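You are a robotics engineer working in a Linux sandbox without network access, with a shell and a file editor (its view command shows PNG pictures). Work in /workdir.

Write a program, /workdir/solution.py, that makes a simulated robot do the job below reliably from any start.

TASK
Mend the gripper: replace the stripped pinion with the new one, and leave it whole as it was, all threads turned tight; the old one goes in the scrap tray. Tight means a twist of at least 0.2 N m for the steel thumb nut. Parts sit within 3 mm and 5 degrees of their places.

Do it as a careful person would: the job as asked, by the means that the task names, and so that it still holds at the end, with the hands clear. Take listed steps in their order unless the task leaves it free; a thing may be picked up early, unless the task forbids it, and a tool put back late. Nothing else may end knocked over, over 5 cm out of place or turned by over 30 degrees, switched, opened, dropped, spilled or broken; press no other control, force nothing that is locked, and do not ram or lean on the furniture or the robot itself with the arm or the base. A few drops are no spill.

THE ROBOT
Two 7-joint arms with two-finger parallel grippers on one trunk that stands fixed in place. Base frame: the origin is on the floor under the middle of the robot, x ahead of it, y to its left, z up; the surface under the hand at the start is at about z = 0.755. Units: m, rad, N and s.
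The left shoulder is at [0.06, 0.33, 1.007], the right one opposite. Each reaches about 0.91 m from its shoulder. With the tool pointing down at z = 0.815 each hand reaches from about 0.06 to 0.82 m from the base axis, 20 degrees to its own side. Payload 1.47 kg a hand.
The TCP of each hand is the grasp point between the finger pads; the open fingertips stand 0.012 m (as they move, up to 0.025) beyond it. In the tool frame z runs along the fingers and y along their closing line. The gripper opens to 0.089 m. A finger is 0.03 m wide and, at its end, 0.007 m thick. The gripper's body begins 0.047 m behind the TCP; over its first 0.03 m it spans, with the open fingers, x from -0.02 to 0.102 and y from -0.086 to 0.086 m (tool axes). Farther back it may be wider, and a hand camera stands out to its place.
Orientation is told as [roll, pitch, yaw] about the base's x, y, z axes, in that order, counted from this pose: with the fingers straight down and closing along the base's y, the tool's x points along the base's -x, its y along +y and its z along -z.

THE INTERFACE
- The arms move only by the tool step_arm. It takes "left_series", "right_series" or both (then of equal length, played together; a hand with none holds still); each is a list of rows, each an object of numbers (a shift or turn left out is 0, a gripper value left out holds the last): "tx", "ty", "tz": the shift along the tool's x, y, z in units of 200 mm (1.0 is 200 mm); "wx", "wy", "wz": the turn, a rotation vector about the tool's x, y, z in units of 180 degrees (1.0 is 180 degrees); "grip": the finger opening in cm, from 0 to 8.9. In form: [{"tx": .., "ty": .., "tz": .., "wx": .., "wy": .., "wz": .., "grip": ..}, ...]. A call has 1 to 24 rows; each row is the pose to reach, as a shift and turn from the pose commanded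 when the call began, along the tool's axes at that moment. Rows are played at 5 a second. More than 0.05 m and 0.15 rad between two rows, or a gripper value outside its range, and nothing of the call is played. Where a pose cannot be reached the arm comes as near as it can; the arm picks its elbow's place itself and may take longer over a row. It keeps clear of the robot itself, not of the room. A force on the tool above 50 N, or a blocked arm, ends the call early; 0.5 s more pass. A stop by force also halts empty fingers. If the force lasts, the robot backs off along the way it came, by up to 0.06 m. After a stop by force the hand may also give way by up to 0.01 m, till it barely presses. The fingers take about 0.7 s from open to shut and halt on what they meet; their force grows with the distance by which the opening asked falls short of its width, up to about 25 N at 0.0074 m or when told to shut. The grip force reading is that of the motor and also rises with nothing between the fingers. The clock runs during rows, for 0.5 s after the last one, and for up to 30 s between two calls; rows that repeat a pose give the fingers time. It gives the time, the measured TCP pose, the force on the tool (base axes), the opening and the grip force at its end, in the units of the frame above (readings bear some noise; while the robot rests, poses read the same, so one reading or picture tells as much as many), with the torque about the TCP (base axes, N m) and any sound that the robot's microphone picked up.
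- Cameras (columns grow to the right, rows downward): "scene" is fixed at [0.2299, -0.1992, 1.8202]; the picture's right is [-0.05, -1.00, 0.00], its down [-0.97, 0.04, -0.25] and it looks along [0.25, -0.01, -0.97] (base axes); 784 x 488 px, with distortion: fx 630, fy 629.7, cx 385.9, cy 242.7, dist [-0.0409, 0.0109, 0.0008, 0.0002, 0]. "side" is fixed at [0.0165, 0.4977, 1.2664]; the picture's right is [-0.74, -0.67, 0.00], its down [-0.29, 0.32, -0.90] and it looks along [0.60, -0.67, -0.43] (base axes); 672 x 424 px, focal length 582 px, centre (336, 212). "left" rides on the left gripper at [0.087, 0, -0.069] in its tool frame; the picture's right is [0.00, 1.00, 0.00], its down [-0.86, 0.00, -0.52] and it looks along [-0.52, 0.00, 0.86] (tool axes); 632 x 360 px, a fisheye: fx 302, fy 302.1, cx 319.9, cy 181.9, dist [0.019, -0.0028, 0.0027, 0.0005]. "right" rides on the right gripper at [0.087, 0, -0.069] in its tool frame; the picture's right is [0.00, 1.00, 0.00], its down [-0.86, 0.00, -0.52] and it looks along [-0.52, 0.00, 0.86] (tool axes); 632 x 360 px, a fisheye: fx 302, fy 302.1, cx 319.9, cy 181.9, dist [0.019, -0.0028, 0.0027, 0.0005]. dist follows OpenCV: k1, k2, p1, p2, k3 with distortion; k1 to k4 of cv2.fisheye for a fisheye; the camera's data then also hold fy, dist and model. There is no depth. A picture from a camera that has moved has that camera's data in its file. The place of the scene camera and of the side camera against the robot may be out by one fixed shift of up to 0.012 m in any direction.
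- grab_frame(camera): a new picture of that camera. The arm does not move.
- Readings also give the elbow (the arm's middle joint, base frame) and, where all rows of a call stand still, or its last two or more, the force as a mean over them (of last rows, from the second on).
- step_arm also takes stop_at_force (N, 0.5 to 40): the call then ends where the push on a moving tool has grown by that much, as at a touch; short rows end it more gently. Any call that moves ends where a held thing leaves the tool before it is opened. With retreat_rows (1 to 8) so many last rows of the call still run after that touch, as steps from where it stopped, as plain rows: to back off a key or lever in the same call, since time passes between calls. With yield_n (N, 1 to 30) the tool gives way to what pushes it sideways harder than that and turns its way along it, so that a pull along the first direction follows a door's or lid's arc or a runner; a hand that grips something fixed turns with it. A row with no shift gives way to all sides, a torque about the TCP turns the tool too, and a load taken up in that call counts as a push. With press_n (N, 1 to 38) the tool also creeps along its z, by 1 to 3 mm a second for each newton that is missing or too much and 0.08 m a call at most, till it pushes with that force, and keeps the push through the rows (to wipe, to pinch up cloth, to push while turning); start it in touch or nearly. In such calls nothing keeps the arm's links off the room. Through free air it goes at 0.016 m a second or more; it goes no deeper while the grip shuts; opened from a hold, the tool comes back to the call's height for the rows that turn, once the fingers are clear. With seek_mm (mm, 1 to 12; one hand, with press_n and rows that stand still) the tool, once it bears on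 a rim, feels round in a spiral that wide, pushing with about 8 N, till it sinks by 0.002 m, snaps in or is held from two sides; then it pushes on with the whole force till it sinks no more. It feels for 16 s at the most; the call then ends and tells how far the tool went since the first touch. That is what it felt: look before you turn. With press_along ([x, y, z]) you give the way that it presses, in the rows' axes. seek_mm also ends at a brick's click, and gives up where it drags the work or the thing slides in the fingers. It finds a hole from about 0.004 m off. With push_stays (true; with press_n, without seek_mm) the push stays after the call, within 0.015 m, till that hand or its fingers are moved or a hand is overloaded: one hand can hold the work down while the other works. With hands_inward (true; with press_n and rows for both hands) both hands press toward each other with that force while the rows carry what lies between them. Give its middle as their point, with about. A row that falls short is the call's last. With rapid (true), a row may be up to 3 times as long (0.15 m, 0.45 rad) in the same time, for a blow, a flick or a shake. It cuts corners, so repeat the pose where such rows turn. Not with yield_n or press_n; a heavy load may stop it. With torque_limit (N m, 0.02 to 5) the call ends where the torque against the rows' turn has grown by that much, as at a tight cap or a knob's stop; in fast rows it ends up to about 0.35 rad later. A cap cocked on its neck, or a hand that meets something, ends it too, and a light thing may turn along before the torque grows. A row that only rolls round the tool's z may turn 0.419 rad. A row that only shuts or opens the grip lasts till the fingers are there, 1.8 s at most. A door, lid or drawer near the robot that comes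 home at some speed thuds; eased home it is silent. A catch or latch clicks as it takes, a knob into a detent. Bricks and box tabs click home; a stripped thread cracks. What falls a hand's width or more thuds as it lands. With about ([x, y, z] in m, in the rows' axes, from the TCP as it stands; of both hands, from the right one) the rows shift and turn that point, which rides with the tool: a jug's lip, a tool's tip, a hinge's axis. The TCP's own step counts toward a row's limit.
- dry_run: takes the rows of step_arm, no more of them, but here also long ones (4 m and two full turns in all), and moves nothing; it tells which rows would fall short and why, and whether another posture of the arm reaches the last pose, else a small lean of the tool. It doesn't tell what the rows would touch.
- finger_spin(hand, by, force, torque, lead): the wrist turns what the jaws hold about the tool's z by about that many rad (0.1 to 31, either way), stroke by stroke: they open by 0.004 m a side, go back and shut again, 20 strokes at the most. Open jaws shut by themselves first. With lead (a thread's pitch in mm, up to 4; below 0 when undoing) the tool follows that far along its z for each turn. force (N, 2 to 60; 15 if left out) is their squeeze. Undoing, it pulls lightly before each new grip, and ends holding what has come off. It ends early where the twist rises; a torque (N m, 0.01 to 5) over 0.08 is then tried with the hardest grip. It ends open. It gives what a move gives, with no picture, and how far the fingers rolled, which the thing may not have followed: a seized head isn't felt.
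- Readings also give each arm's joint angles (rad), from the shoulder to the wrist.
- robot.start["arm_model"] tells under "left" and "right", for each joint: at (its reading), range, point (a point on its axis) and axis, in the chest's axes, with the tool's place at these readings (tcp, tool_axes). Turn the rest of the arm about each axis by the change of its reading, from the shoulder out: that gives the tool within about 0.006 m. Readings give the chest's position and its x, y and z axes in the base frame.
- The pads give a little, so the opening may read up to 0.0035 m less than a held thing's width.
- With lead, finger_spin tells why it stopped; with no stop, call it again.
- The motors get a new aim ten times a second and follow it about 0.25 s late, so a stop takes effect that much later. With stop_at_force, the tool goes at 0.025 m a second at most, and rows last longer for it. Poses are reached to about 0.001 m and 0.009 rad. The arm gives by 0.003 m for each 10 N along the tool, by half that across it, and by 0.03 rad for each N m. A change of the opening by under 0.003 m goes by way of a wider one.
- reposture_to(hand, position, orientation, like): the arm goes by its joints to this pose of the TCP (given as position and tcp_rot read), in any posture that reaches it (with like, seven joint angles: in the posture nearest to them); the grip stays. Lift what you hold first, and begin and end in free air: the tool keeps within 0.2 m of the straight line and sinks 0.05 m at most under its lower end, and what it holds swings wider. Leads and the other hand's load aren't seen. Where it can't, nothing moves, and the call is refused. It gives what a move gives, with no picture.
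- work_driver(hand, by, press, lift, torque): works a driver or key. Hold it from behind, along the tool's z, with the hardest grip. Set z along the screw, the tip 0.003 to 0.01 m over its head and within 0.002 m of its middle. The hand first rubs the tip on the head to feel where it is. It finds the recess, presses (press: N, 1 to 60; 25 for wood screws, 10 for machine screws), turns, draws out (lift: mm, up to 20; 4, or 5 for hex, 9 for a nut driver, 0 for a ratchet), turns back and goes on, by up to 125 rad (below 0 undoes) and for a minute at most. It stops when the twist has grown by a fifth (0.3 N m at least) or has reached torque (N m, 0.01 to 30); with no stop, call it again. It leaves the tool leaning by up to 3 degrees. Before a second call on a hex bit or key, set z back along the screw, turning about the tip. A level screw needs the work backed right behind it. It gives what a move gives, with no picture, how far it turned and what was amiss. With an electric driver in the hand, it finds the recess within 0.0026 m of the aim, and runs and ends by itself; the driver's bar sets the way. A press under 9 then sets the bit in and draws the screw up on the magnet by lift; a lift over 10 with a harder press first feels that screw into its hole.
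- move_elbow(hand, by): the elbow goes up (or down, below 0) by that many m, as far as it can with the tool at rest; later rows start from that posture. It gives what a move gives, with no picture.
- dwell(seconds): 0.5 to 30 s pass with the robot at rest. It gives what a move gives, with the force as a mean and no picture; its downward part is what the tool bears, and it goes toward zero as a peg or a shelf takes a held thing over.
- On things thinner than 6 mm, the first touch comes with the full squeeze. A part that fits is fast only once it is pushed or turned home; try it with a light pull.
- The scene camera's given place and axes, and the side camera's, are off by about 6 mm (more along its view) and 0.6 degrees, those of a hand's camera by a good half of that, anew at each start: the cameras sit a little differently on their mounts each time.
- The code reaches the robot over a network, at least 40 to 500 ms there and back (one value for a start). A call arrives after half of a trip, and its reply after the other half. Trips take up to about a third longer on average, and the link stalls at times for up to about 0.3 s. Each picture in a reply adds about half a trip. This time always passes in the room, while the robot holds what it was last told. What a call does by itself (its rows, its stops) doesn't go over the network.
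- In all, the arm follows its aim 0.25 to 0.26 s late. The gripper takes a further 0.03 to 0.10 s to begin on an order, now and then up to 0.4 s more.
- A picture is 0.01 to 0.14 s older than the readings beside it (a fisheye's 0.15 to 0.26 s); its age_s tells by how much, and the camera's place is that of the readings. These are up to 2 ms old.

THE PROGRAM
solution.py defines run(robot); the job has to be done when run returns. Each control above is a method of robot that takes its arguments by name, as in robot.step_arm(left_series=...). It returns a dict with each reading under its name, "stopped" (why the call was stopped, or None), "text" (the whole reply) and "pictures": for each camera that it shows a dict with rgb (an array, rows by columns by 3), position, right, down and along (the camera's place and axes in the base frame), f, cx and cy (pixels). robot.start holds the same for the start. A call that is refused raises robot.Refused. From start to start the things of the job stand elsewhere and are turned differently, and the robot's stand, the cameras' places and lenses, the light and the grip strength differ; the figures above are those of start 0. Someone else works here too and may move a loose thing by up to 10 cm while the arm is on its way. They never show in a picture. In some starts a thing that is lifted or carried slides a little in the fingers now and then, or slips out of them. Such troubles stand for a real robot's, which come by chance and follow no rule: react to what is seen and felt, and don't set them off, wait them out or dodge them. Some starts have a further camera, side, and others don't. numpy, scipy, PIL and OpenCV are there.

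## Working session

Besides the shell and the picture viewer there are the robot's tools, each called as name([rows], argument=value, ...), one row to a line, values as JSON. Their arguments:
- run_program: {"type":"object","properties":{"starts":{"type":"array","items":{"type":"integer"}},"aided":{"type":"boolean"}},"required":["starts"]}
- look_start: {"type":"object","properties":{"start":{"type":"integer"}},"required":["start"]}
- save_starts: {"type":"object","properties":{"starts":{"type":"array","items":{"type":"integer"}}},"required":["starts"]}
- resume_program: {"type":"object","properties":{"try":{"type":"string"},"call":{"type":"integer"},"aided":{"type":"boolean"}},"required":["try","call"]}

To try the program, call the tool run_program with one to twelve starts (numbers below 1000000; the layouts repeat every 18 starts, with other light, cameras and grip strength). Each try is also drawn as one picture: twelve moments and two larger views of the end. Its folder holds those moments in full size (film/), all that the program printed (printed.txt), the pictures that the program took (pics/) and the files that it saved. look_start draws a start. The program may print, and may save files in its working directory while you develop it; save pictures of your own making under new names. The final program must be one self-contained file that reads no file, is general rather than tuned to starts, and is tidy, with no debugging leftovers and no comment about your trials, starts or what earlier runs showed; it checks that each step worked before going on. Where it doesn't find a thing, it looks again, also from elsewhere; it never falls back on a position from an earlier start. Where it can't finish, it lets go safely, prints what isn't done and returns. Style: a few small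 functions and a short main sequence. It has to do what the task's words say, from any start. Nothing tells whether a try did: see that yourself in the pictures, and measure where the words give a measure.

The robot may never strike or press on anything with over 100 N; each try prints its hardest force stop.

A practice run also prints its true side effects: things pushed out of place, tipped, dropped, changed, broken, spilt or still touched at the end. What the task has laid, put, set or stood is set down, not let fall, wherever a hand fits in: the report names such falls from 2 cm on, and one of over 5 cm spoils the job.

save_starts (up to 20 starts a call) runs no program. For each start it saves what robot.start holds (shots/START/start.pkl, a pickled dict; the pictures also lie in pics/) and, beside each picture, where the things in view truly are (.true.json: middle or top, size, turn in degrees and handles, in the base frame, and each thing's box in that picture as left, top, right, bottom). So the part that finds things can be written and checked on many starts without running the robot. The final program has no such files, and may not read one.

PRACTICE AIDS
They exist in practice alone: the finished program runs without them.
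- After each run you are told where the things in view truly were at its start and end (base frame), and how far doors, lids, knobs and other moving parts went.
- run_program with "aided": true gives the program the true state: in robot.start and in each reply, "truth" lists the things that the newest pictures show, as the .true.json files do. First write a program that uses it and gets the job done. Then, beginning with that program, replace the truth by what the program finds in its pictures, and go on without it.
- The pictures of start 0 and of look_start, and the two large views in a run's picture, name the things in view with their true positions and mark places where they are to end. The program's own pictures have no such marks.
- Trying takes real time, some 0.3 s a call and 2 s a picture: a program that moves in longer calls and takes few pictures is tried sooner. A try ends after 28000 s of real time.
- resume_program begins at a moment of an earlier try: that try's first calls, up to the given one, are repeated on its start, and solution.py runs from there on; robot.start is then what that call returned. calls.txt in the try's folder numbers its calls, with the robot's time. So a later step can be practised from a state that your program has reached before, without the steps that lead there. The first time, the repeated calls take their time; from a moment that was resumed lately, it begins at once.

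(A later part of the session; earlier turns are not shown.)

```bash
cd /workdir; sed -n 1,420p dev/prog.py
```

```text
"""Mends the gripper on the bench: takes it apart, scraps the stripped pinion, and builds it up with the new one.

Lengths are in metres, angles in radians. A part's place is the middle of its underside.
A hand's heading is the direction from its fingers to its camera.
"""
from collections import namedtuple
from contextlib import suppress
from dataclasses import dataclass
from functools import cached_property
from itertools import product, repeat

import cv2
import numpy as np
from scipy import ndimage, optimize
from scipy.spatial.transform import Rotation

UP = np.array([0.0, 0.0, 1.0])
LEFT = np.pi / 2


class Trouble(Exception):
    """A step that did not work."""


def wrap(angle, period=2 * np.pi):
    return (angle + period / 2) % period - period / 2


def apart(first, second):
    """The distance between places, seen from above."""
    return np.linalg.norm(first[..., :2] - second[..., :2], axis=-1)


def towards(heading):
    return np.array([np.cos(heading), np.sin(heading), 0.0])


def grid(middle, cells, step):
    x, y = np.mgrid[-cells:cells + 1, -cells:cells + 1] * step
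    return middle + np.dstack([x, y, 0 * x])


# The parts

Edge = namedtuple("Edge", "level points normals dark_inside")
Drum = namedtuple("Drum", "low high radius teeth", defaults=[0])


def circle(level, radius, middle=0.0, dark_inside=False):
    normals = np.exp(2j * np.pi * np.arange(48) / 48)
    return Edge(level, middle + radius * normals, normals, dark_inside)


def polygon(level, corners, dark_inside=False):
    sides, count = np.roll(corners, -1) - corners, 2 + 64 // len(corners)
    points = corners[:, None] + np.outer(sides, np.arange(0.5, count) / count)
    return Edge(level, points.ravel(), np.repeat(-1j * sides / np.abs(sides), count), dark_inside)


def rectangle(level, length, width, dark_inside=False):
    return polygon(level, (length * np.array([1, -1, -1, 1]) + 1j * width * np.array([1, 1, -1, -1])) / 2, dark_inside)


def teeth(level, count, root, tip):
    return polygon(level, np.outer(np.exp(2j * np.pi * np.arange(count) / count), [np.conj(root), tip, root]).ravel())


@dataclass(eq=False)
class Kind:
    size: tuple      # length, width and height
    grip: float      # width between the fingers
    hold: float      # height of the TCP over the underside
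    seat: float      # height over the table when it is fitted
    entry: float     # height over the table of the tip of its shaft or stud
    symmetry: float  # the turn after which it looks the same; 0 if it is round
    clear: float     # the score of a clear sighting
    edges: list      # what is seen from above; the first two also show between the fingers
    drums: list      # its round shape: first what the fingers take, last the bore
    rests: tuple     # the tilts in degrees at which it can rest by itself


STUD, PITCH, THREAD = 0.052, 0.001, 0.006
NUT = Kind((0.026, 0.026, 0.014), 0.0258, 0.028, 0.107, 0.120, 0, 0.75,
           [circle(0.014, 0.0033, dark_inside=True), circle(0.014, 0.0129)],
           [Drum(0.005, 0.014, 0.0129), Drum(0, 0.005, 0.007), Drum(0, 0.014, 0.0033)], (0, 90, 180))
BRIDGE = Kind((0.132, 0.028, 0.009), 0.0278, 0.0268, 0.098, 0.120, np.pi, 0.5,
              [circle(0.009, 0.0046), rectangle(0.009, 0.132, 0.028),
               circle(0.009, 0.0036, STUD), circle(0.009, 0.0036, -STUD)],
              [Drum(0, 0.009, 0.018)], (0,))
SLEEVE = Kind((0.0165, 0.0165, 0.013), 0.0165, 0.0272, 0.084, 0.107, 0, 0.75,
              [circle(0.013, 0.0044, dark_inside=True), circle(0.013, 0.00835)],
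              [Drum(0, 0.013, 0.00835), Drum(0, 0.013, 0.0044)], (0, 90))
PINION = Kind((0.036, 0.036, 0.024), 0.0195, 0.038, 0.060, 0.107, np.pi / 2, 0.48,
              [rectangle(0.024, 0.0086, 0.0086, dark_inside=True), circle(0.024, 0.0088),
               teeth(0.010, 16, 0.0135 + 0.0022j, 0.018)],
              [Drum(0.010, 0.024, 0.0092), Drum(0, 0.010, 0.018, 0.0045), Drum(0, 0.024, 0.0048)], (0, 90, 120, 180))
TRAY, TRAY_FLOOR = (0.13, 0.11, 0.028), 0.004
# The gripper's base plate, housing, racks, shaft, studs, carriers and flange, then its overhanging jaws:
# how far behind the shaft, how far to either side of it, and the size.
BODY = [(0.017, 0, (0.174, 0.128, 0.008)), (0, 0, (0.136, 0.076, 0.06)), (-0.0225, 0, (0.128, 0.015, 0.07)),
        (0.0225, 0, (0.128, 0.015, 0.07)), (0, 0, (0.009, 0.009, 0.107)), (0, STUD, (0.012, 0.012, 0.12)),
        (-0.038, 0.031, (0.016, 0.016, 0.07)), (0.048, 0, (0.044, 0.022, 0.06)), (0.063, 0, (0.074, 0.01, 0.078))]
JAWS = [(-0.059, 0.0315, (0.019, 0.042, 0.052)), (-0.0975, 0.0275, (0.015, 0.035, 0.052))]
UNDER_JAWS = 0.03


@dataclass(eq=False)
class Part:
    name: str
    kind: Kind
    home: np.ndarray
    place: np.ndarray
    yaw: float
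    where: str = "seat"         # "seat", "table", "hand", "astray" (about its place, in any pose) or "lost"
    offset: np.ndarray = None   # its place in the tool's axes while it is held
    turn: float = 0.0           # its yaw against the hand's heading while it is held


# Seeing

Sighting = namedtuple("Sighting", "place yaw score")
Pose = namedtuple("Pose", "centre axis yaw score")  # the yaw is the way that the axis leans


def best(sightings):
    return max(sightings, key=lambda seen: seen.score)


class View:
    """A picture and its camera; `mount` corrects the camera's given place and axes."""

    def __init__(self, picture, mount=(0.0,) * 6):
        given = np.column_stack([picture[axis] for axis in ("right", "down", "along")])
        self.picture = picture
        self.position = picture["position"] + given @ mount[:3]
        self.axes = given @ Rotation.from_rotvec(mount[3:]).as_matrix()

    def project(self, points):
        lens = self.picture
        x, y, z = np.moveaxis((points - self.position) @ self.axes, -1, 0)
        k = lens.get("dist", np.zeros(5))
        if lens.get("model") == "fisheye":
            angle = np.arctan2(np.hypot(x, y), z)
            spot = (x + 1j * y) / (np.hypot(x, y) + 1e-12) * angle * np.polyval([*k[3::-1], 1], angle ** 2)
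        else:
            spot = (x + 1j * y) / np.maximum(z, 1e-3)
            spot = spot * np.polyval([k[1], k[0], 1], np.abs(spot) ** 2)
        return np.stack([lens["cx"] + lens["f"] * spot.real, lens["cy"] + lens.get("fy", lens["f"]) * spot.imag], -1)

    @cached_property
    def colours(self):
        """The picture in log colours, with the usual grey at 0."""
        colours = np.log(self.picture["rgb"].astype(np.float32) + 12)
        return colours - np.median(colours[colours.mean(-1) >= colours.mean()], axis=0)

    def blank(self, points):
        """Leave out of the picture what the hull of these points covers."""
        cv2.fillConvexPoly(self.colours, cv2.convexHull(self.project(points).astype(np.int32)), (np.nan,) * 3)

    def sample(self, points):
        return cv2.remap(self.colours, self.project(points).astype(np.float32), None, cv2.INTER_CUBIC, borderValue=(-2,) * 3)

    def plan(self, middle, cells, step):
        """The level plane through `middle` as seen from above: rows along x, columns along y."""
        return self.sample(grid(middle, cells, step))


def blue(plan):
    return np.clip((plan[..., 2] - plan[..., 0] - 0.1) / 0.2, 0, 1)


def orange(plan):
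    return np.clip((plan[..., 0] - plan[..., 2] - 0.8) / 0.3, 0, 1)


def correlate(image, kernel):
    return cv2.filter2D(image.astype(np.float32), -1, kernel.astype(np.float32), borderType=cv2.BORDER_CONSTANT)


def outside(offsets, yaw, size):
    """How far offsets from the middle of a rectangle lie outside it."""
    turned = offsets @ [1, 1j, 0] * np.exp(-1j * yaw)
    return np.maximum(np.abs(turned.real) - size[0] / 2, np.abs(turned.imag) - size[1] / 2)


def find_patch(view, colour, size, near, reach, step=0.003):
    """The rectangle that is best filled with a colour, with none of it in a band around."""
    cells, top = int((reach + size[0]) / step), near + size[2] * UP
    filled, places = colour(view.plan(top, cells, step)), grid(near, cells, step)

    def at_yaw(yaw):
        distance = outside(grid(0, int(0.9 * size[0] / step), step), yaw, size)
        inner, band = distance < 0, (distance > 0.004) & (distance < 0.016)
        scores = correlate(filled, inner / inner.sum() - band / band.sum()) * (apart(places, near) < reach)
        return Sighting(places[scores > scores.max() - 0.003].mean(0), yaw, scores.max())

    return best(map(at_yaw, np.radians(np.arange(0, 180, 5))))


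def slope_field(plan, step):
    """Slopes of the red light as complex numbers, scaled so that faint and strong edges count alike."""
    along_x, along_y = np.gradient(ndimage.gaussian_filter(plan[..., 0], 0.0004 / step), 1000 * step)
    slope = np.nan_to_num(along_x + 1j * along_y)
    return slope / np.sqrt(ndimage.gaussian_filter(np.abs(slope) ** 2, 0.001 / step) + 0.03 ** 2)


def agreement(field, edge, yaw, step):
    """For each cell, how well the slopes around it follow an edge."""
    points, normals = np.exp(1j * yaw) * edge.points / step, np.exp(1j * yaw) * edge.normals
    if not edge.dark_inside:
        field, normals = field ** 2, normals ** 2
    half = int(np.abs(points).max()) + 2
    cells = np.arange(-half, half + 1)[:, None]
    kernel = np.maximum(1 - np.abs(cells - points.real), 0) * normals @ np.maximum(1 - np.abs(cells - points.imag), 0).T
    return (correlate(field.real, kernel.real) + correlate(field.imag, kernel.imag)) / len(points)


def find_edges(view, edges, near, reach, yaws=(0.0,), allowed=None):
    """Where, within reach and at about one of the yaws, the picture best shows these edges."""
    step = 0.0005 if reach < 0.03 else 0.001
    cells = int((reach + max(np.abs(edge.points).max() for edge in edges)) / step) + 6
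    fields = {level: slope_field(view.plan(near + level * UP, cells, step), step) for level in {e.level for e in edges}}
    places = grid(near, cells, step)
    possible = (apart(places, near) <= reach) & (allowed(places) if allowed else True)
    scores = np.array([sum(agreement(fields[edge.level], edge, yaw, step) for edge in edges) for yaw in yaws])
    index, row, column = np.unravel_index(np.where(possible, scores, -9).argmax(), scores.shape)
    units = np.array([1, 1, 0.03 if len(yaws) > 1 else 0])

    def misfit(change):
        x, y, yaw = [row, column, yaws[index]] + units * change
        total = 0
        for edge in edges:
            points, normals = x + 1j * y + np.exp(1j * yaw) * edge.points / step, np.exp(1j * yaw) * edge.normals
            across = ndimage.map_coordinates(fields[edge.level], [points.real, points.imag], order=1) / normals
            total -= (across if edge.dark_inside else across ** 2).real.mean()
        return total / len(edges)

    options = {"initial_simplex": np.eye(4, 3, -1), "xatol": 0.03}
    fit = optimize.minimize(misfit, np.zeros(3), method="Nelder-Mead", options=options)
    return Sighting(places[row, column] + step * fit.x * [1, 1, 0], yaws[index] + units[2] * fit.x[2], -fit.fun)


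def find_height(view, edges, foot, heights, yaws):
    """Find edges that are known to lie straight above or below `foot`."""
    seen = best(find_edges(view, edges, foot + height * UP, 0.002, yaws) for height in heights)
    ray = seen.place + edges[0].level * UP - view.position
    return seen._replace(place=seen.place + ray * ((foot - seen.place)[:2] @ ray[:2]) / (ray[:2] @ ray[:2]))


def outline(kind, axes, eye):
    """The edges that an eye sees of a round part with its centre at 0, cast onto the level of that centre."""
    half, sight, curves = kind.size[2] / 2, axes.T @ eye / np.linalg.norm(eye), []
    for low, high, radius, depth in kind.drums:
        turns = np.linspace(0, 2 * np.pi, 97 if depth else int(5000 * radius))
        rim = (radius - depth * np.minimum(np.abs(wrap(turns, np.pi / 8)) / 0.14, 1)) * np.exp(1j * turns)
        rim = np.column_stack([rim.real, rim.imag, 0 * turns])
        facing = np.cross(np.diff(rim, axis=0), UP) @ sight > 0
        curves += [rim + low * UP, rim + high * UP]
        curves += [foot + np.outer(np.arange(low, high + 1e-6, 0.001), UP) for foot in rim[:-1][facing != np.roll(facing, 1)]]
    ends = np.hstack([[curve[:-1], curve[1:]] for curve in curves])
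    rays = ends.mean(0)[:, None] + np.outer(np.geomspace(0.001, 0.03, 10), sight)
    hidden = np.any([(apart(rays, 0 * UP) < radius - depth / 2 - 0.0002) & (low < rays[..., 2]) & (rays[..., 2] < high)
                     for low, high, radius, depth in kind.drums], axis=(0, 2))
    ends = (ends[:, ~hidden] - half * UP) @ axes.T
    first, last = (ends - (eye - ends) * ends[..., 2:] / (eye[2] - ends[..., 2:])) @ [1, 1j, 0]
    return Edge(0, (first + last) / 2, 1j * (last - first) / np.sqrt(np.abs(last - first) + 1e-9), False)


def match_outline(views, kind, tilt, yaws, centres, weights):
    """Which of a grid of centres, and which way of leaning by a tilt, best explain the pictures of a round part."""
    middle, step, poses = centres.mean((0, 1)), apart(centres[0, 0], centres[0, 1]), []
    fields = [slope_field(view.sample(centres), step) for view in views]
    for yaw, spin in product(yaws, np.pi / 32 * np.arange(4 if kind is PINION else 1)):
        axes = Rotation.from_euler("ZYZ", [yaw, tilt, spin]).as_matrix()
        edges = [outline(kind, axes, view.position - middle) for view in views]
        scores = weights * sum(agreement(field, edge, 0, step) * len(edge.points) for field, edge in zip(fields, edges))
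        length = sum(np.sum(np.abs(edge.normals) ** 2) for edge in edges)
        poses.append(Pose(centres.reshape(-1, 3)[scores.argmax()], axes[:, 2], yaw, scores.max() / length))
    return best(poses)


def find_outline(views, kind, tilt, centres, weights):
    """Match a round part's outline roughly, then finely."""
    yaws = np.linspace(0, 2 * np.pi, 1 + int(29 * np.sin(tilt)), endpoint=False)
    rough = match_outline(views, kind, tilt, yaws, centres, weights)
    weight, centres = weights.flat[apart(centres, rough.centre).argmin()], grid(rough.centre, 56, 0.0005)
    return match_outline(views, kind, tilt, rough.yaw + np.radians([-6, 0, 6]), centres, weight * (apart(centres, rough.centre) < 0.003))


MAP_CELLS, MAP_STEP = 110, 0.004


def steepness(plan):
    return np.linalg.norm([ndimage.gaussian_gradient_magnitude(plan[..., k], 0.8) for k in range(3)], axis=0)


def grow(mask, by):
    return ndimage.distance_transform_edt(~mask) * MAP_STEP <= by


def bare_table(view, middle):
    """The cells of the map that show wide, plain and grey ground coming close to its middle."""
    plan = view.plan(middle, MAP_CELLS, MAP_STEP)
    marked = (steepness(plan) > 0.043) | (plan.mean(-1) < -1) | (np.ptp(plan, axis=-1) > 0.4)
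    areas, _ = ndimage.label(~grow(marked, 0.018))
    close = np.unique(areas[apart(grid(middle, MAP_CELLS, MAP_STEP), middle) < 0.19])
    return grow(np.isin(areas, [k for k in close if k and np.sum(areas == k) * MAP_STEP ** 2 > 0.005]), 0.022)


# Moving

WRIST_RANGE, MOST_LEAN = np.radians([158, 68])
ARM, WRIST = 0.695, 0.2    # from the shoulder to the wrist at the most, and from there to the TCP
TIP, WIDE = 0.0246, 0.088  # how far the fingers reach beyond the TCP, and their widest opening


def tool_axes(heading, lean=0.0):
    """The axes of a tool that points down, or leans from there with its camera's side up."""
    return Rotation.from_euler("ZXY", [heading, np.pi, lean]).as_matrix()


class Hand:
    """One arm, with the closing line of its fingers level."""

    def __init__(self, robot, side):
        self.robot, self.side, self.sign = robot, side, 1 if side == "left" else -1
        self.shoulder = np.add(robot.start["arm_model"][side]["point"][0], robot.start["chest position"])
        self.mount, self.lean = np.zeros(6), 0.0
        self.adopt(robot.start)

    def read(self, name):
        return np.array(self.reading[f"{self.side}_{name}"], float)

    @property
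    def position(self):
        return self.read("position")

    @property
    def axes(self):
        return Rotation.from_euler("xyz", self.read("tcp_rot")).as_matrix() @ tool_axes(np.pi)

    def azimuth(self, place):
        return np.arctan2(place[1] - self.shoulder[1], place[0] - self.shoulder[0])

    def headings(self, place, yaw, count):
        """The headings that the wrist allows at a place, in so many steps to the turn from a yaw."""
        headings = yaw + 2 * np.pi / count * np.arange(-2 * count, 2 * count)
        return headings[np.abs(headings - self.azimuth(place)) < WRIST_RANGE]

    def within_reach(self, place):
        """The nearest place on its level that is neither too far from the shoulder nor too close to it."""
        distance, reach = apart(place, self.shoulder), np.sqrt(ARM ** 2 - (place[2] + WRIST - self.shoulder[2]) ** 2)
        return place + (place - self.shoulder) * [1, 1, 0] * (np.clip(distance, 0.26, reach) / distance - 1)

    def reaches(self, place):
        return apart(place, self.within_reach(place)) < 0.001

    def view(self):
        return View(self.robot.grab_frame(camera=self.side)["pictures"][self.side], self.mount)

    def adopt(self, reading):
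        """Take the measured pose as the one that the next rows count from."""
        self.reading = reading
        self.aim, self.aim_axes = self.position, self.axes
        rough = self.azimuth(self.aim) + self.sign * self.read("joint angles")[6]
        self.heading = rough + wrap(np.arctan2(self.aim_axes[0, 1], -self.aim_axes[1, 1]) - rough)

    def step(self, rows, **options):
        self.reading = self.robot.step_arm(**{f"{self.side}_series": rows}, **options)
        return self.reading["stopped"] or ""

    def play(self, poses, grip=None, **options):
        """Go through poses (x, y, z, heading); tells whether nothing stopped the hand."""
        for first in range(0, len(poses), 22):
            rows = []
            for pose in poses[first:first + 22]:
                shift = self.aim_axes.T @ (pose[:3] - self.aim) / 0.2
                turn = Rotation.from_matrix(self.aim_axes.T @ tool_axes(pose[3], self.lean)).as_rotvec() / np.pi
                rows.append(dict(zip(("tx", "ty", "tz", "wx", "wy", "wz"), [*shift.tolist(), *turn.tolist()])))
            if grip is not None:
                rows[0]["grip"] = 100 * grip
            stopped = self.step(rows, **options)
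            if "row's line" in stopped:
                self.aim = self.aim + (self.position - self.aim) * UP
            elif stopped or "press_n" in options:
                self.adopt(self.reading)
            else:
                self.aim, self.heading, self.aim_axes = pose[:3], pose[3], tool_axes(pose[3], self.lean)
            if stopped:
                return False
        return True

    def line(self, place, heading=None, stride=0.04, via=()):
        poses = [np.r_[self.aim, self.heading]]
        for end in (*via, np.r_[place, self.heading if heading is None else heading]):
            change = end - poses[-1]
            count = 1 + int(max(np.linalg.norm(change[:3]) / stride, abs(change[3]) / 0.13))
            poses.extend(np.linspace(poses[-1], end, count + 1)[1:])
        return [*poses[1:], end]

    def move(self, place, heading=None, grip=None, via=()):
        if not self.play(self.line(place, heading, via=via), grip):
            raise Trouble(f"the {self.side} hand was {self.reading['stopped']}")
        if np.linalg.norm(self.position - place) > 0.015:
            self.adopt(self.reading)
            raise Trouble(f"the {self.side} hand fell short")

    def settle(self, place, heading=None):
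        """Move, and take out the play of the joints."""
        self.move(place, heading)
        for _ in range(6):
            error = place - self.position
            if np.linalg.norm(error * [1, 1, 0.6]) < 0.0007:
                break
            self.move(self.aim + 0.7 * error)

    def feel(self, height, force, stride=0.004):
        """Go straight up or down to a height; tells whether something stopped the hand on the way."""
        return not self.play(self.line(self.aim + (height - self.position[2]) * UP, stride=stride), stop_at_force=force)
```

```bash
cd /workdir; sed -n 420,830p dev/prog.py
```

```text
    def grip(self, opening):
        self.step([{"grip": 100 * min(opening, WIDE)}])

    def roll(self, angle, grip, pitch=0.0, stride=0.39, **options):
        """Set the grip, then turn the heading, following a thread; tells whether nothing stopped the hand."""
        rise, shares = pitch * angle / (2 * np.pi), np.linspace(0, 1, 2 + int(abs(angle) / stride))[1:]
        rows = [{"wz": float(-angle * share / np.pi), "tz": float(-rise * share / 0.2)} for share in shares]
        if self.step([{"grip": 100 * grip}, *rows], **options):
            self.adopt(self.reading)
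            return False
        self.aim, self.heading = self.aim + rise * UP, self.heading + angle
        self.aim_axes = self.aim_axes @ Rotation.from_euler("z", -angle).as_matrix()
        return True

    def tilt(self, lean):
        """Lean the tool about its closing line."""
        if lean != self.lean:
            turns = np.linspace(0, lean - self.lean, 2 + int(abs(lean - self.lean) / 0.12))[1:]
            stopped = self.step([{"wy": float(turn / np.pi)} for turn in (*turns, turns[-1])])
            self.adopt(self.reading)
            self.lean = np.arcsin(self.axes[2, 0])
            if stopped or abs(lean - self.lean) > 0.1:
                raise Trouble(f"the {self.side} hand could not lean")
            self.lean = lean

    def swing(self, place, heading):
        """Go by the joints, through free air, to a posture with the elbow up."""
        azimuth = self.azimuth(place)
        like = np.array([-self.sign * azimuth, 0.3, 0, 1.6, 0, 1.3, self.sign * (heading - azimuth)])
        self.adopt(self.robot.reposture_to(hand=self.side, position=place.tolist(), like=like.tolist(),
                                           orientation=[0, 0, float(wrap(heading - np.pi))]))

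    def park(self):
        self.swing(self.shoulder + [0.24, self.sign * 0.22, 0.143], self.sign * 1.5)


# The work place

TRAVEL, OVERVIEW = 0.178, 0.285  # heights of the TCP over the table
GAP = 0.013                      # by how much the open fingers are wider than a part


def block(place, yaw, size, step=0.004):
    """Points that fill a box."""
    along, across, up = np.meshgrid(*(np.linspace(0, side, 2 + int(side / step)) for side in size))
    level = (along - size[0] / 2 + 1j * (across - size[1] / 2)).ravel() * np.exp(1j * yaw)
    return place + np.column_stack([level.real, level.imag, up.ravel()])


def hand_points(opening):
    """Points on the fingers, under the palm and the camera, and on the back of the hand, in the tool's axes."""
    fingers = [(x, side * (opening / 2 + y), z) for x in (-0.015, 0, 0.015) for side in (-1, 1)
               for y, z in ((0, TIP), (0.008, TIP), (0.015, 0.01), (0.028, -0.02))]
    palm = block([0.005, 0, -0.047], 0, (0.06, 0.106 + 0.75 * opening, 0), 0.008)
    camera = block([0.07, 0, -0.047], 0, (0.07, 0.05, 0), 0.008)
    back = block([-0.055, 0, -0.33], 0, (0, 0.11, 0.25), 0.02)
    return np.vstack([fingers, palm, camera, back])


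class Bench:
    """The hands, and what is known of the things on the table."""

    def __init__(self, robot):
        self.robot = robot
        self.hands = [Hand(robot, "left"), Hand(robot, "right")]  # the one nearer to the gripper comes first
        self.hand = None                                          # the one that is over the table
        self.origin = np.array([0.45, 0.0, 0.755])                # the point of the table under the shaft
        self.yaw = LEFT                                           # the way of the bridge
        self.tray = self.bare = self.headroom = None
        self.parts = []
        self.earlier = []                                         # maps of the edges that belong here
        self.reached = []                                         # where the fingers have gone for a stray part

    def at(self, behind, left, up=0.0):
        level = (left - 1j * behind) * np.exp(1j * self.yaw)
        return self.origin + [level.real, level.imag, up]

    def over(self, place, up):
        return np.r_[place[:2], self.origin[2] + up]

    def in_tray(self, places, margin=-0.003):
        return outside(places - self.tray.place, self.tray.yaw, TRAY) < margin

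    def tries(self, place):
        return sum(apart(place, earlier) < 0.015 for earlier in self.reached)

    def boxes(self, but=None, jaws=True):
        """The gripper, the tray's floor and walls, and the parts at rest, each as its place, yaw and size."""
        for behind, left, size in BODY + JAWS * jaws:
            yield from ((self.at(behind, side), self.yaw, size) for side in {left, -left})
        yield self.tray.place, self.tray.yaw, (*TRAY[:2], TRAY_FLOOR)
        for wall in range(4):
            yaw, length, width = self.tray.yaw + wall * LEFT, TRAY[wall % 2], TRAY[1 - wall % 2]
            yield self.tray.place + towards(yaw) * (length / 2 - 0.002), yaw, (0.004, width, TRAY[2])
        yield from ((p.place, p.yaw, p.kind.size) for p in self.parts if p.where in ("seat", "table") and p is not but)

    def room(self, points, but=None):
        """How far points are from the known things; below 0 inside one."""
        return np.min([np.maximum(outside(points - place, yaw, size), points[..., 2] - place[2] - size[2])
                       for place, yaw, size in self.boxes(but)], axis=0)

    def ground(self, places, margin, but=None, jaws=True):
        """How high over the table the known things stand within a margin of places."""
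        return np.max([(outside(places - place, yaw, size) < margin) * (place[2] + size[2] - self.origin[2])
                       for place, yaw, size in self.boxes(but, jaws)], axis=0)

    def from_tall(self, places):
        """How far places are from the ground that tall things stand on; below 0 on it."""
        cells = np.moveaxis((places - self.origin)[..., :2], -1, 0) / MAP_STEP + MAP_CELLS
        return ndimage.map_coordinates(self.headroom, cells, order=1, mode="nearest")

    def lowest(self, points, poses):
        """For each pose, the least height at which points that ride with the tool pass over all that is known."""
        places = np.array([pose[:3] + points @ tool_axes(pose[3]).T for pose in poses])
        ground = np.maximum(self.ground(places, 0.012), TRAY[2] + 0.015 * self.in_tray(places, 0.02)) + 0.008
        return poses[:, 2] + (self.origin[2] + ground - places[..., 2]).max(axis=1)

    def clearance(self, part, place, heading, lean=0.0):
        """The room that the open hand has around a part."""
        points = place + part.kind.hold * UP + hand_points(part.kind.grip + GAP) @ tool_axes(heading, lean).T
        return min(self.room(points, but=part).min(), self.from_tall(points).min() + 0.02)

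    def best_heading(self, part):
        """The heading that gives the hand the most room at a loose part."""
        headings = self.hand.headings(part.place, *((part.yaw, 2) if part.kind is BRIDGE else (0, 24)))
        return max(headings, key=lambda heading: min(self.clearance(part, part.place, heading), 0.016)
                   - 0.001 * abs(heading - LEFT))

    def handy(self, part, room=0.002):
        """Whether the hand can simply take a loose part: it is within reach, and has room around it."""
        return (self.hand.reaches(part.place) and self.clearance(part, part.place, self.best_heading(part)) > 0.002
                and self.room(block(part.place, part.yaw, part.kind.size), but=part).min() > room)

    def free_spot(self, part, hands, heading=LEFT, lean=0.0):
        """A bare spot near the gripper, away from other things and the table's front, in easy reach of the hands."""
        spots = grid(self.origin, MAP_CELLS, MAP_STEP)
        room = np.minimum(ndimage.distance_transform_edt(self.bare) * MAP_STEP, self.room(spots, but=part))
        length, width = part.kind.size[:2]
        room = ndimage.minimum_filter1d(room, 1 + int((length - width) / MAP_STEP), axis=1) - width / 2
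        cost = 2 * apart(spots, part.home) - 12 * np.minimum(room, 0.03)
        cost += 4 * np.maximum(self.origin[0] - 0.03 - spots[..., 0], 0)
        for hand in hands:
            cost += 5 * np.maximum(np.abs(apart(spots, hand.shoulder) - 0.47) - 0.12, 0)
        for end in (part.home, part.place, *((spots + hand.shoulder) / 2 for hand in hands)):
            cost += 12 * np.maximum(0.1 - self.from_tall(np.linspace(spots, end, 8)).min(axis=0), 0)
        for spot in spots[room > 0.02][np.argsort(cost[room > 0.02])][::3]:
            if all(hand.reaches(spot) for hand in hands) and self.clearance(part, spot, heading, lean) > 0.02:
                return spot
        raise Trouble(f"there is no free spot for the {part.name}")


def rise(bench):
    """Go straight up, then point the tool down."""
    hand = bench.hand
    if hand.aim[2] < bench.origin[2] + TRAVEL - 0.002:
        hand.move(bench.over(hand.aim, TRAVEL))
    if hand.lean:
        hand.move(hand.within_reach(hand.aim))
        hand.tilt(0.0)


def travel(bench, place, heading, grip=None, height=TRAVEL):
    """Go up, then across to above a place, or as near to it as the arm and the wrist allow."""
    hand = bench.hand
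    goal = hand.within_reach(bench.over(place, height))
    rise(bench)
    hand.move(goal, min(heading, hand.azimuth(goal) + WRIST_RANGE), grip)


def use(bench, hand):
    """Bring a hand over the table, afresh if its arm has wound up, and park the one that was there."""
    if hand is not bench.hand or abs(hand.read("joint angles")[2]) > 1.2:
        if bench.hand:
            travel(bench, bench.at(-0.14, 0), LEFT, height=OVERVIEW)
            bench.hand.park()
        bench.hand = hand
        hand.swing(hand.within_reach(bench.at(-0.14, 0, OVERVIEW)), LEFT)


# Getting to know the work place

BRIDGE_MIDDLE = (0.085, *BRIDGE.size[1:])  # what shows of it between the nuts
# Where to look from: how far behind the shaft, how far to its left, the height and the heading in degrees.
OVERVIEWS = [(-0.12, -0.2, OVERVIEW, 90), (-0.14, 0, OVERVIEW, 100), (-0.04, 0.26, OVERVIEW, 90),
             (-0.06, 0.12, 0.25, 180), (0, 0, 0.245, 20)]
ALL_VIEWS = [*OVERVIEWS, (-0.02, 0, TRAVEL, 20), (0, -0.01, TRAVEL, 75), (0, 0, TRAVEL, 180)]


def views_from(bench, lookouts, opening=None):
    for behind, left, height, heading in lookouts:
        travel(bench, bench.at(behind, left), np.radians(heading), opening, height)
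        yield bench.hand.view()


def first_views(bench):
    """The pictures of the start, then new ones with the arms out of the way."""
    pictures = bench.robot.start["pictures"]
    yield from (View(pictures[camera]) for camera in ("scene", "left", "right") if camera in pictures)
    for hand in bench.hands:
        hand.park()
    bench.hand = None
    yield from (View(bench.robot.grab_frame(camera=camera)["pictures"][camera]) for camera in pictures)


def find_gripper(bench):
    """Bring the nearer hand to the blue bridge, and make sure of it by the two nuts."""
    middle = bench.origin + BRIDGE.seat * UP
    for view in first_views(bench):
        seen = find_patch(view, blue, BRIDGE_MIDDLE, middle, 0.45)
        if seen.score < 0.6:
            continue
        bench.origin, bench.yaw = bench.over(seen.place, 0), LEFT
        bench.hands.sort(key=lambda hand: apart(hand.shoulder, seen.place))
        if not bench.hand:
            bench.hands[1].park()
        use(bench, bench.hands[0])
        view, = views_from(bench, OVERVIEWS[1:2])
        seen = find_patch(view, blue, BRIDGE_MIDDLE, seen.place, 0.06)
        bench.origin, bench.yaw = bench.over(seen.place, 0), seen.yaw
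        left, right = (find_edges(view, NUT.edges, bench.at(0, side, NUT.seat), 0.02) for side in (STUD, -STUD))
        if min(left.score, right.score) > 0.5 and abs(apart(left.place, right.place) - 2 * STUD) < 0.008:
            bench.origin = bench.over((left.place + right.place) / 2, 0)
            bench.yaw = np.arctan2(*(left.place - right.place)[1::-1])
            return
    raise Trouble("the gripper is not to be seen")


def measure_table(bench):
    """Feel the height of the bridge with shut fingers."""
    hand, touching = bench.hand, BRIDGE.seat + BRIDGE.size[2] + 0.0244
    travel(bench, bench.at(0, 0.02), bench.yaw, grip=0)
    hand.grip(0)
    if not hand.feel(bench.origin[2] + touching - 0.02, force=2, stride=0.002):
        raise Trouble("the bridge is not where it was seen")
    bench.origin[2] = hand.position[2] - touching
    rise(bench)


def calibrate(bench, pictures):
    """Fit the camera's mount and the gripper's pose to the nuts in pictures taken from all sides."""
    def adopt(values):
        bench.hand.mount, bench.origin[:2], bench.yaw = values[:6], values[6:8], values[8]

    def residuals(values):
        adopt(values)
        errors = [View(picture, values[:6]).project(bench.at(0, side, NUT.seat) + top) - spot for picture, side, spot in marks]
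        return np.r_[2 * np.ravel(errors), values[:3] / 0.003, values[3:6] / 0.006]

    top = NUT.size[2] * UP
    for reach in (0.016, 0.008, 0.004):
        marks = []
        for picture in pictures:
            view = View(picture, bench.hand.mount)
            for side in (STUD, -STUD):
                seen = find_edges(view, NUT.edges, bench.at(0, side, NUT.seat), reach)
                if seen.score > NUT.clear:
                    marks.append((picture, side, view.project(seen.place + top)))
        start = np.r_[bench.hand.mount, bench.origin[:2], bench.yaw]
        adopt(optimize.least_squares(residuals, start, loss="soft_l1", x_scale=0.003).x)
    if len(marks) < 6:
        raise Trouble("the nuts are not seen well enough to measure the gripper")


def find_tray(bench, views, near, reach, least):
    seen = best(find_patch(view, orange, TRAY, near, reach, 0.004) for view in views)
    if seen.score > least:
        bench.tray = seen
    return seen.score > least


def map_table(bench, views):
    """Map the bare table; any wide thing on it that is not known counts as tall."""
    bench.bare = np.any([bare_table(view, bench.origin) for view in views], axis=0)
    spots = grid(bench.origin, MAP_CELLS, MAP_STEP)
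    known = bench.room(spots) < 0.01
    behind_the_front = np.maximum.accumulate(bench.bare, axis=0)
    tall = grow(~grow(bench.bare | known | ~behind_the_front, 0.045), 0.045)
    bench.headroom = (ndimage.distance_transform_edt(~tall) - ndimage.distance_transform_edt(tall)) * MAP_STEP


def edge_maps(bench, views):
    """What each view shows of edges just over the table and the gripper, without the known loose parts."""
    spots, maps = grid(bench.origin, 2 * MAP_CELLS, MAP_STEP / 2), []
    spots = spots + (bench.ground(spots, 0.004, jaws=False) + 0.009)[..., None] * UP
    for view in views:
        view = View(view.picture, bench.hand.mount)
        for part in (part for part in bench.parts if part.where == "table"):
            view.blank(block(part.place, part.yaw, part.kind.size))
        maps.append(np.nan_to_num(steepness(view.sample(spots))))
    return np.array(maps)


def survey(bench):
    """Find the gripper, the tray, the free table and the new pinion."""
    find_gripper(bench)
    pictures = [view.picture for view in views_from(bench, ALL_VIEWS, WIDE)]
    calibrate(bench, pictures)
    measure_table(bench)
    calibrate(bench, pictures)
    views = [View(picture, bench.hand.mount) for picture in pictures]
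    if not find_tray(bench, views, bench.origin, 0.4, 0.6) and \
            not find_tray(bench, views_from(bench, OVERVIEWS), bench.origin, 0.4, 0.4):
        raise Trouble("the scrap tray is not to be seen")
    map_table(bench, views)
    for name, kind, side in (("left nut", NUT, STUD), ("right nut", NUT, -STUD), ("bridge", BRIDGE, 0),
                             ("sleeve", SLEEVE, 0), ("stripped pinion", PINION, 0), ("new pinion", PINION, 0)):
        bench.parts.append(Part(name, kind, bench.at(0, side, kind.seat), bench.at(0, side, kind.seat), bench.yaw))
    bench.parts[-1].where = "table"
    if not search(bench, bench.parts[-1], views) and not search(bench, bench.parts[-1], views_from(bench, OVERVIEWS)):
        raise Trouble("the new pinion is not to be seen")
    bench.earlier.append(edge_maps(bench, views))


# Finding a part

def likely_yaws(part):
    if part.kind is PINION:
        return np.radians(np.arange(0, 90, 7.5))
    return part.yaw + np.radians(np.arange(-6, 7, 2)) if part.kind is BRIDGE else [0.0]


def look(bench, part, view, near, reach):
    """Look for a loose part, where nothing else is known to be."""
    kind, yaws = part.kind, likely_yaws(part)
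    if kind is BRIDGE:
        patch = find_patch(view, blue, kind.size, near, reach)
        if patch.score < 0.4:
            return patch._replace(score=0)
        near, reach, yaws = patch.place, 0.012, yaws + wrap(patch.yaw - part.yaw, np.pi)

    def allowed(places):
        return (bench.ground(places, 0.35 * kind.size[1], but=part) < 0.0085) & (bench.from_tall(places) > -0.01)

    return find_edges(view, kind.edges, near, reach, yaws, allowed)


def accept(bench, part, seen):
    """Take a sighting of a loose part for true if it is clear."""
    if seen.score > part.kind.clear:
        part.place, part.yaw = bench.over(seen.place, TRAY_FLOOR * bench.in_tray(seen.place)), seen.yaw
    return seen.score > part.kind.clear


def search(bench, part, views):
    return accept(bench, part, best(look(bench, part, view, bench.origin, 0.4) for view in views))


def find_loose(bench, part):
    """Bring the hand over a loose part, which may have moved since it was last seen; tells whether it was found."""
    for _ in range(4):
        expected = part.place
        travel(bench, expected, bench.best_heading(part), part.kind.grip + GAP)
        if not accept(bench, part, look(bench, part, bench.hand.view(), expected, 0.14)) and \
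                not search(bench, part, views_from(bench, OVERVIEWS)):
            break
        if apart(part.place, expected) < 0.01:
            return True
    part.where = "lost"
    return False


def find_seated(bench, part):
    """Look for a part on its shaft or stud; tells whether it is there."""
    kind = part.kind
    travel(bench, part.home, bench.yaw, kind.grip + GAP)
    view, part.yaw = bench.hand.view(), bench.yaw
    if kind is BRIDGE and find_patch(view, blue, kind.size, part.home, 0.005).score < 0.5:
        return False
    seen = find_height(view, kind.edges, part.home, np.arange(0, kind.entry - kind.seat + 0.002, 0.003), likely_yaws(part))
    if seen.score > kind.clear:
        height = seen.place[2] - part.home[2]
        part.where, part.place, part.yaw = "seat", part.home + height * (height > 0.004) * UP, seen.yaw
    return seen.score > kind.clear


def changes(bench):
    """The places that show the most edges where there were none before."""
    earlier = ndimage.maximum_filter(np.max(bench.earlier, axis=0), (1, 3, 3))
    fresh = np.clip((edge_maps(bench, views_from(bench, ALL_VIEWS, WIDE)) - 1.3 * earlier - 0.015) / 0.04, 0, 1)
    spots = grid(bench.origin, 2 * MAP_CELLS, MAP_STEP / 2)
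    scores = np.sort(ndimage.gaussian_filter(fresh, (0, 4, 4)), axis=0)[-4:].mean(axis=0)
    scores *= (bench.from_tall(spots) > -0.04) * (1 - apart(spots, bench.origin))
    peaks = (scores == ndimage.maximum_filter(scores, 21)) & (scores > max(0.15, 0.5 * scores.max()))
    return sorted(map(Sighting, spots[peaks], repeat(0), scores[peaks]), key=lambda seen: -seen.score)[:3]


def views_round(bench, part, near):
    """Views of a place from three sides, as close as the tall things allow."""
    spots = sorted(grid(bench.over(near, TRAVEL - part.kind.hold), 10, 0.02).reshape(-1, 3), key=lambda spot: apart(spot, near))
    for heading in np.radians([20, 90, 170]):
        travel(bench, next((spot for spot in spots if bench.clearance(part, spot, heading) > 0.02), bench.origin), heading, WIDE)
        yield bench.hand.view()


def bridge_pose(bench, bridge, views, near):
    """The bridge's pose: flat on the table, or else at the height where the views agree on its blue."""
    seen = best(look(bench, bridge, view, near, 0.08) for view in views)
    if seen.score < 1:
        trials = ([find_patch(view, blue, BRIDGE.size, near + height * UP, 0.08) for view in views]
                  for height in np.arange(-0.004, 0.13, 0.004))
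        trial = min(trials, key=lambda trial: np.std([seen.place for seen in trial], axis=0).sum() - 0.01 * best(trial).score)
        seen = best(trial)._replace(place=np.mean([seen.place for seen in trial], axis=0))
    return Pose(seen.place + BRIDGE.size[2] / 2 * UP, UP, seen.yaw, seen.score)


def find_pose(bench, part, near):
    """The pose of a part that rests about a place, on the table or on the known things."""
    kind, views, poses = part.kind, list(views_round(bench, part, near)), [Pose(near, UP, 0, 0)]
    find_tray(bench, views, bench.tray.place, 0.03, 0.7)
    if kind is BRIDGE:
```

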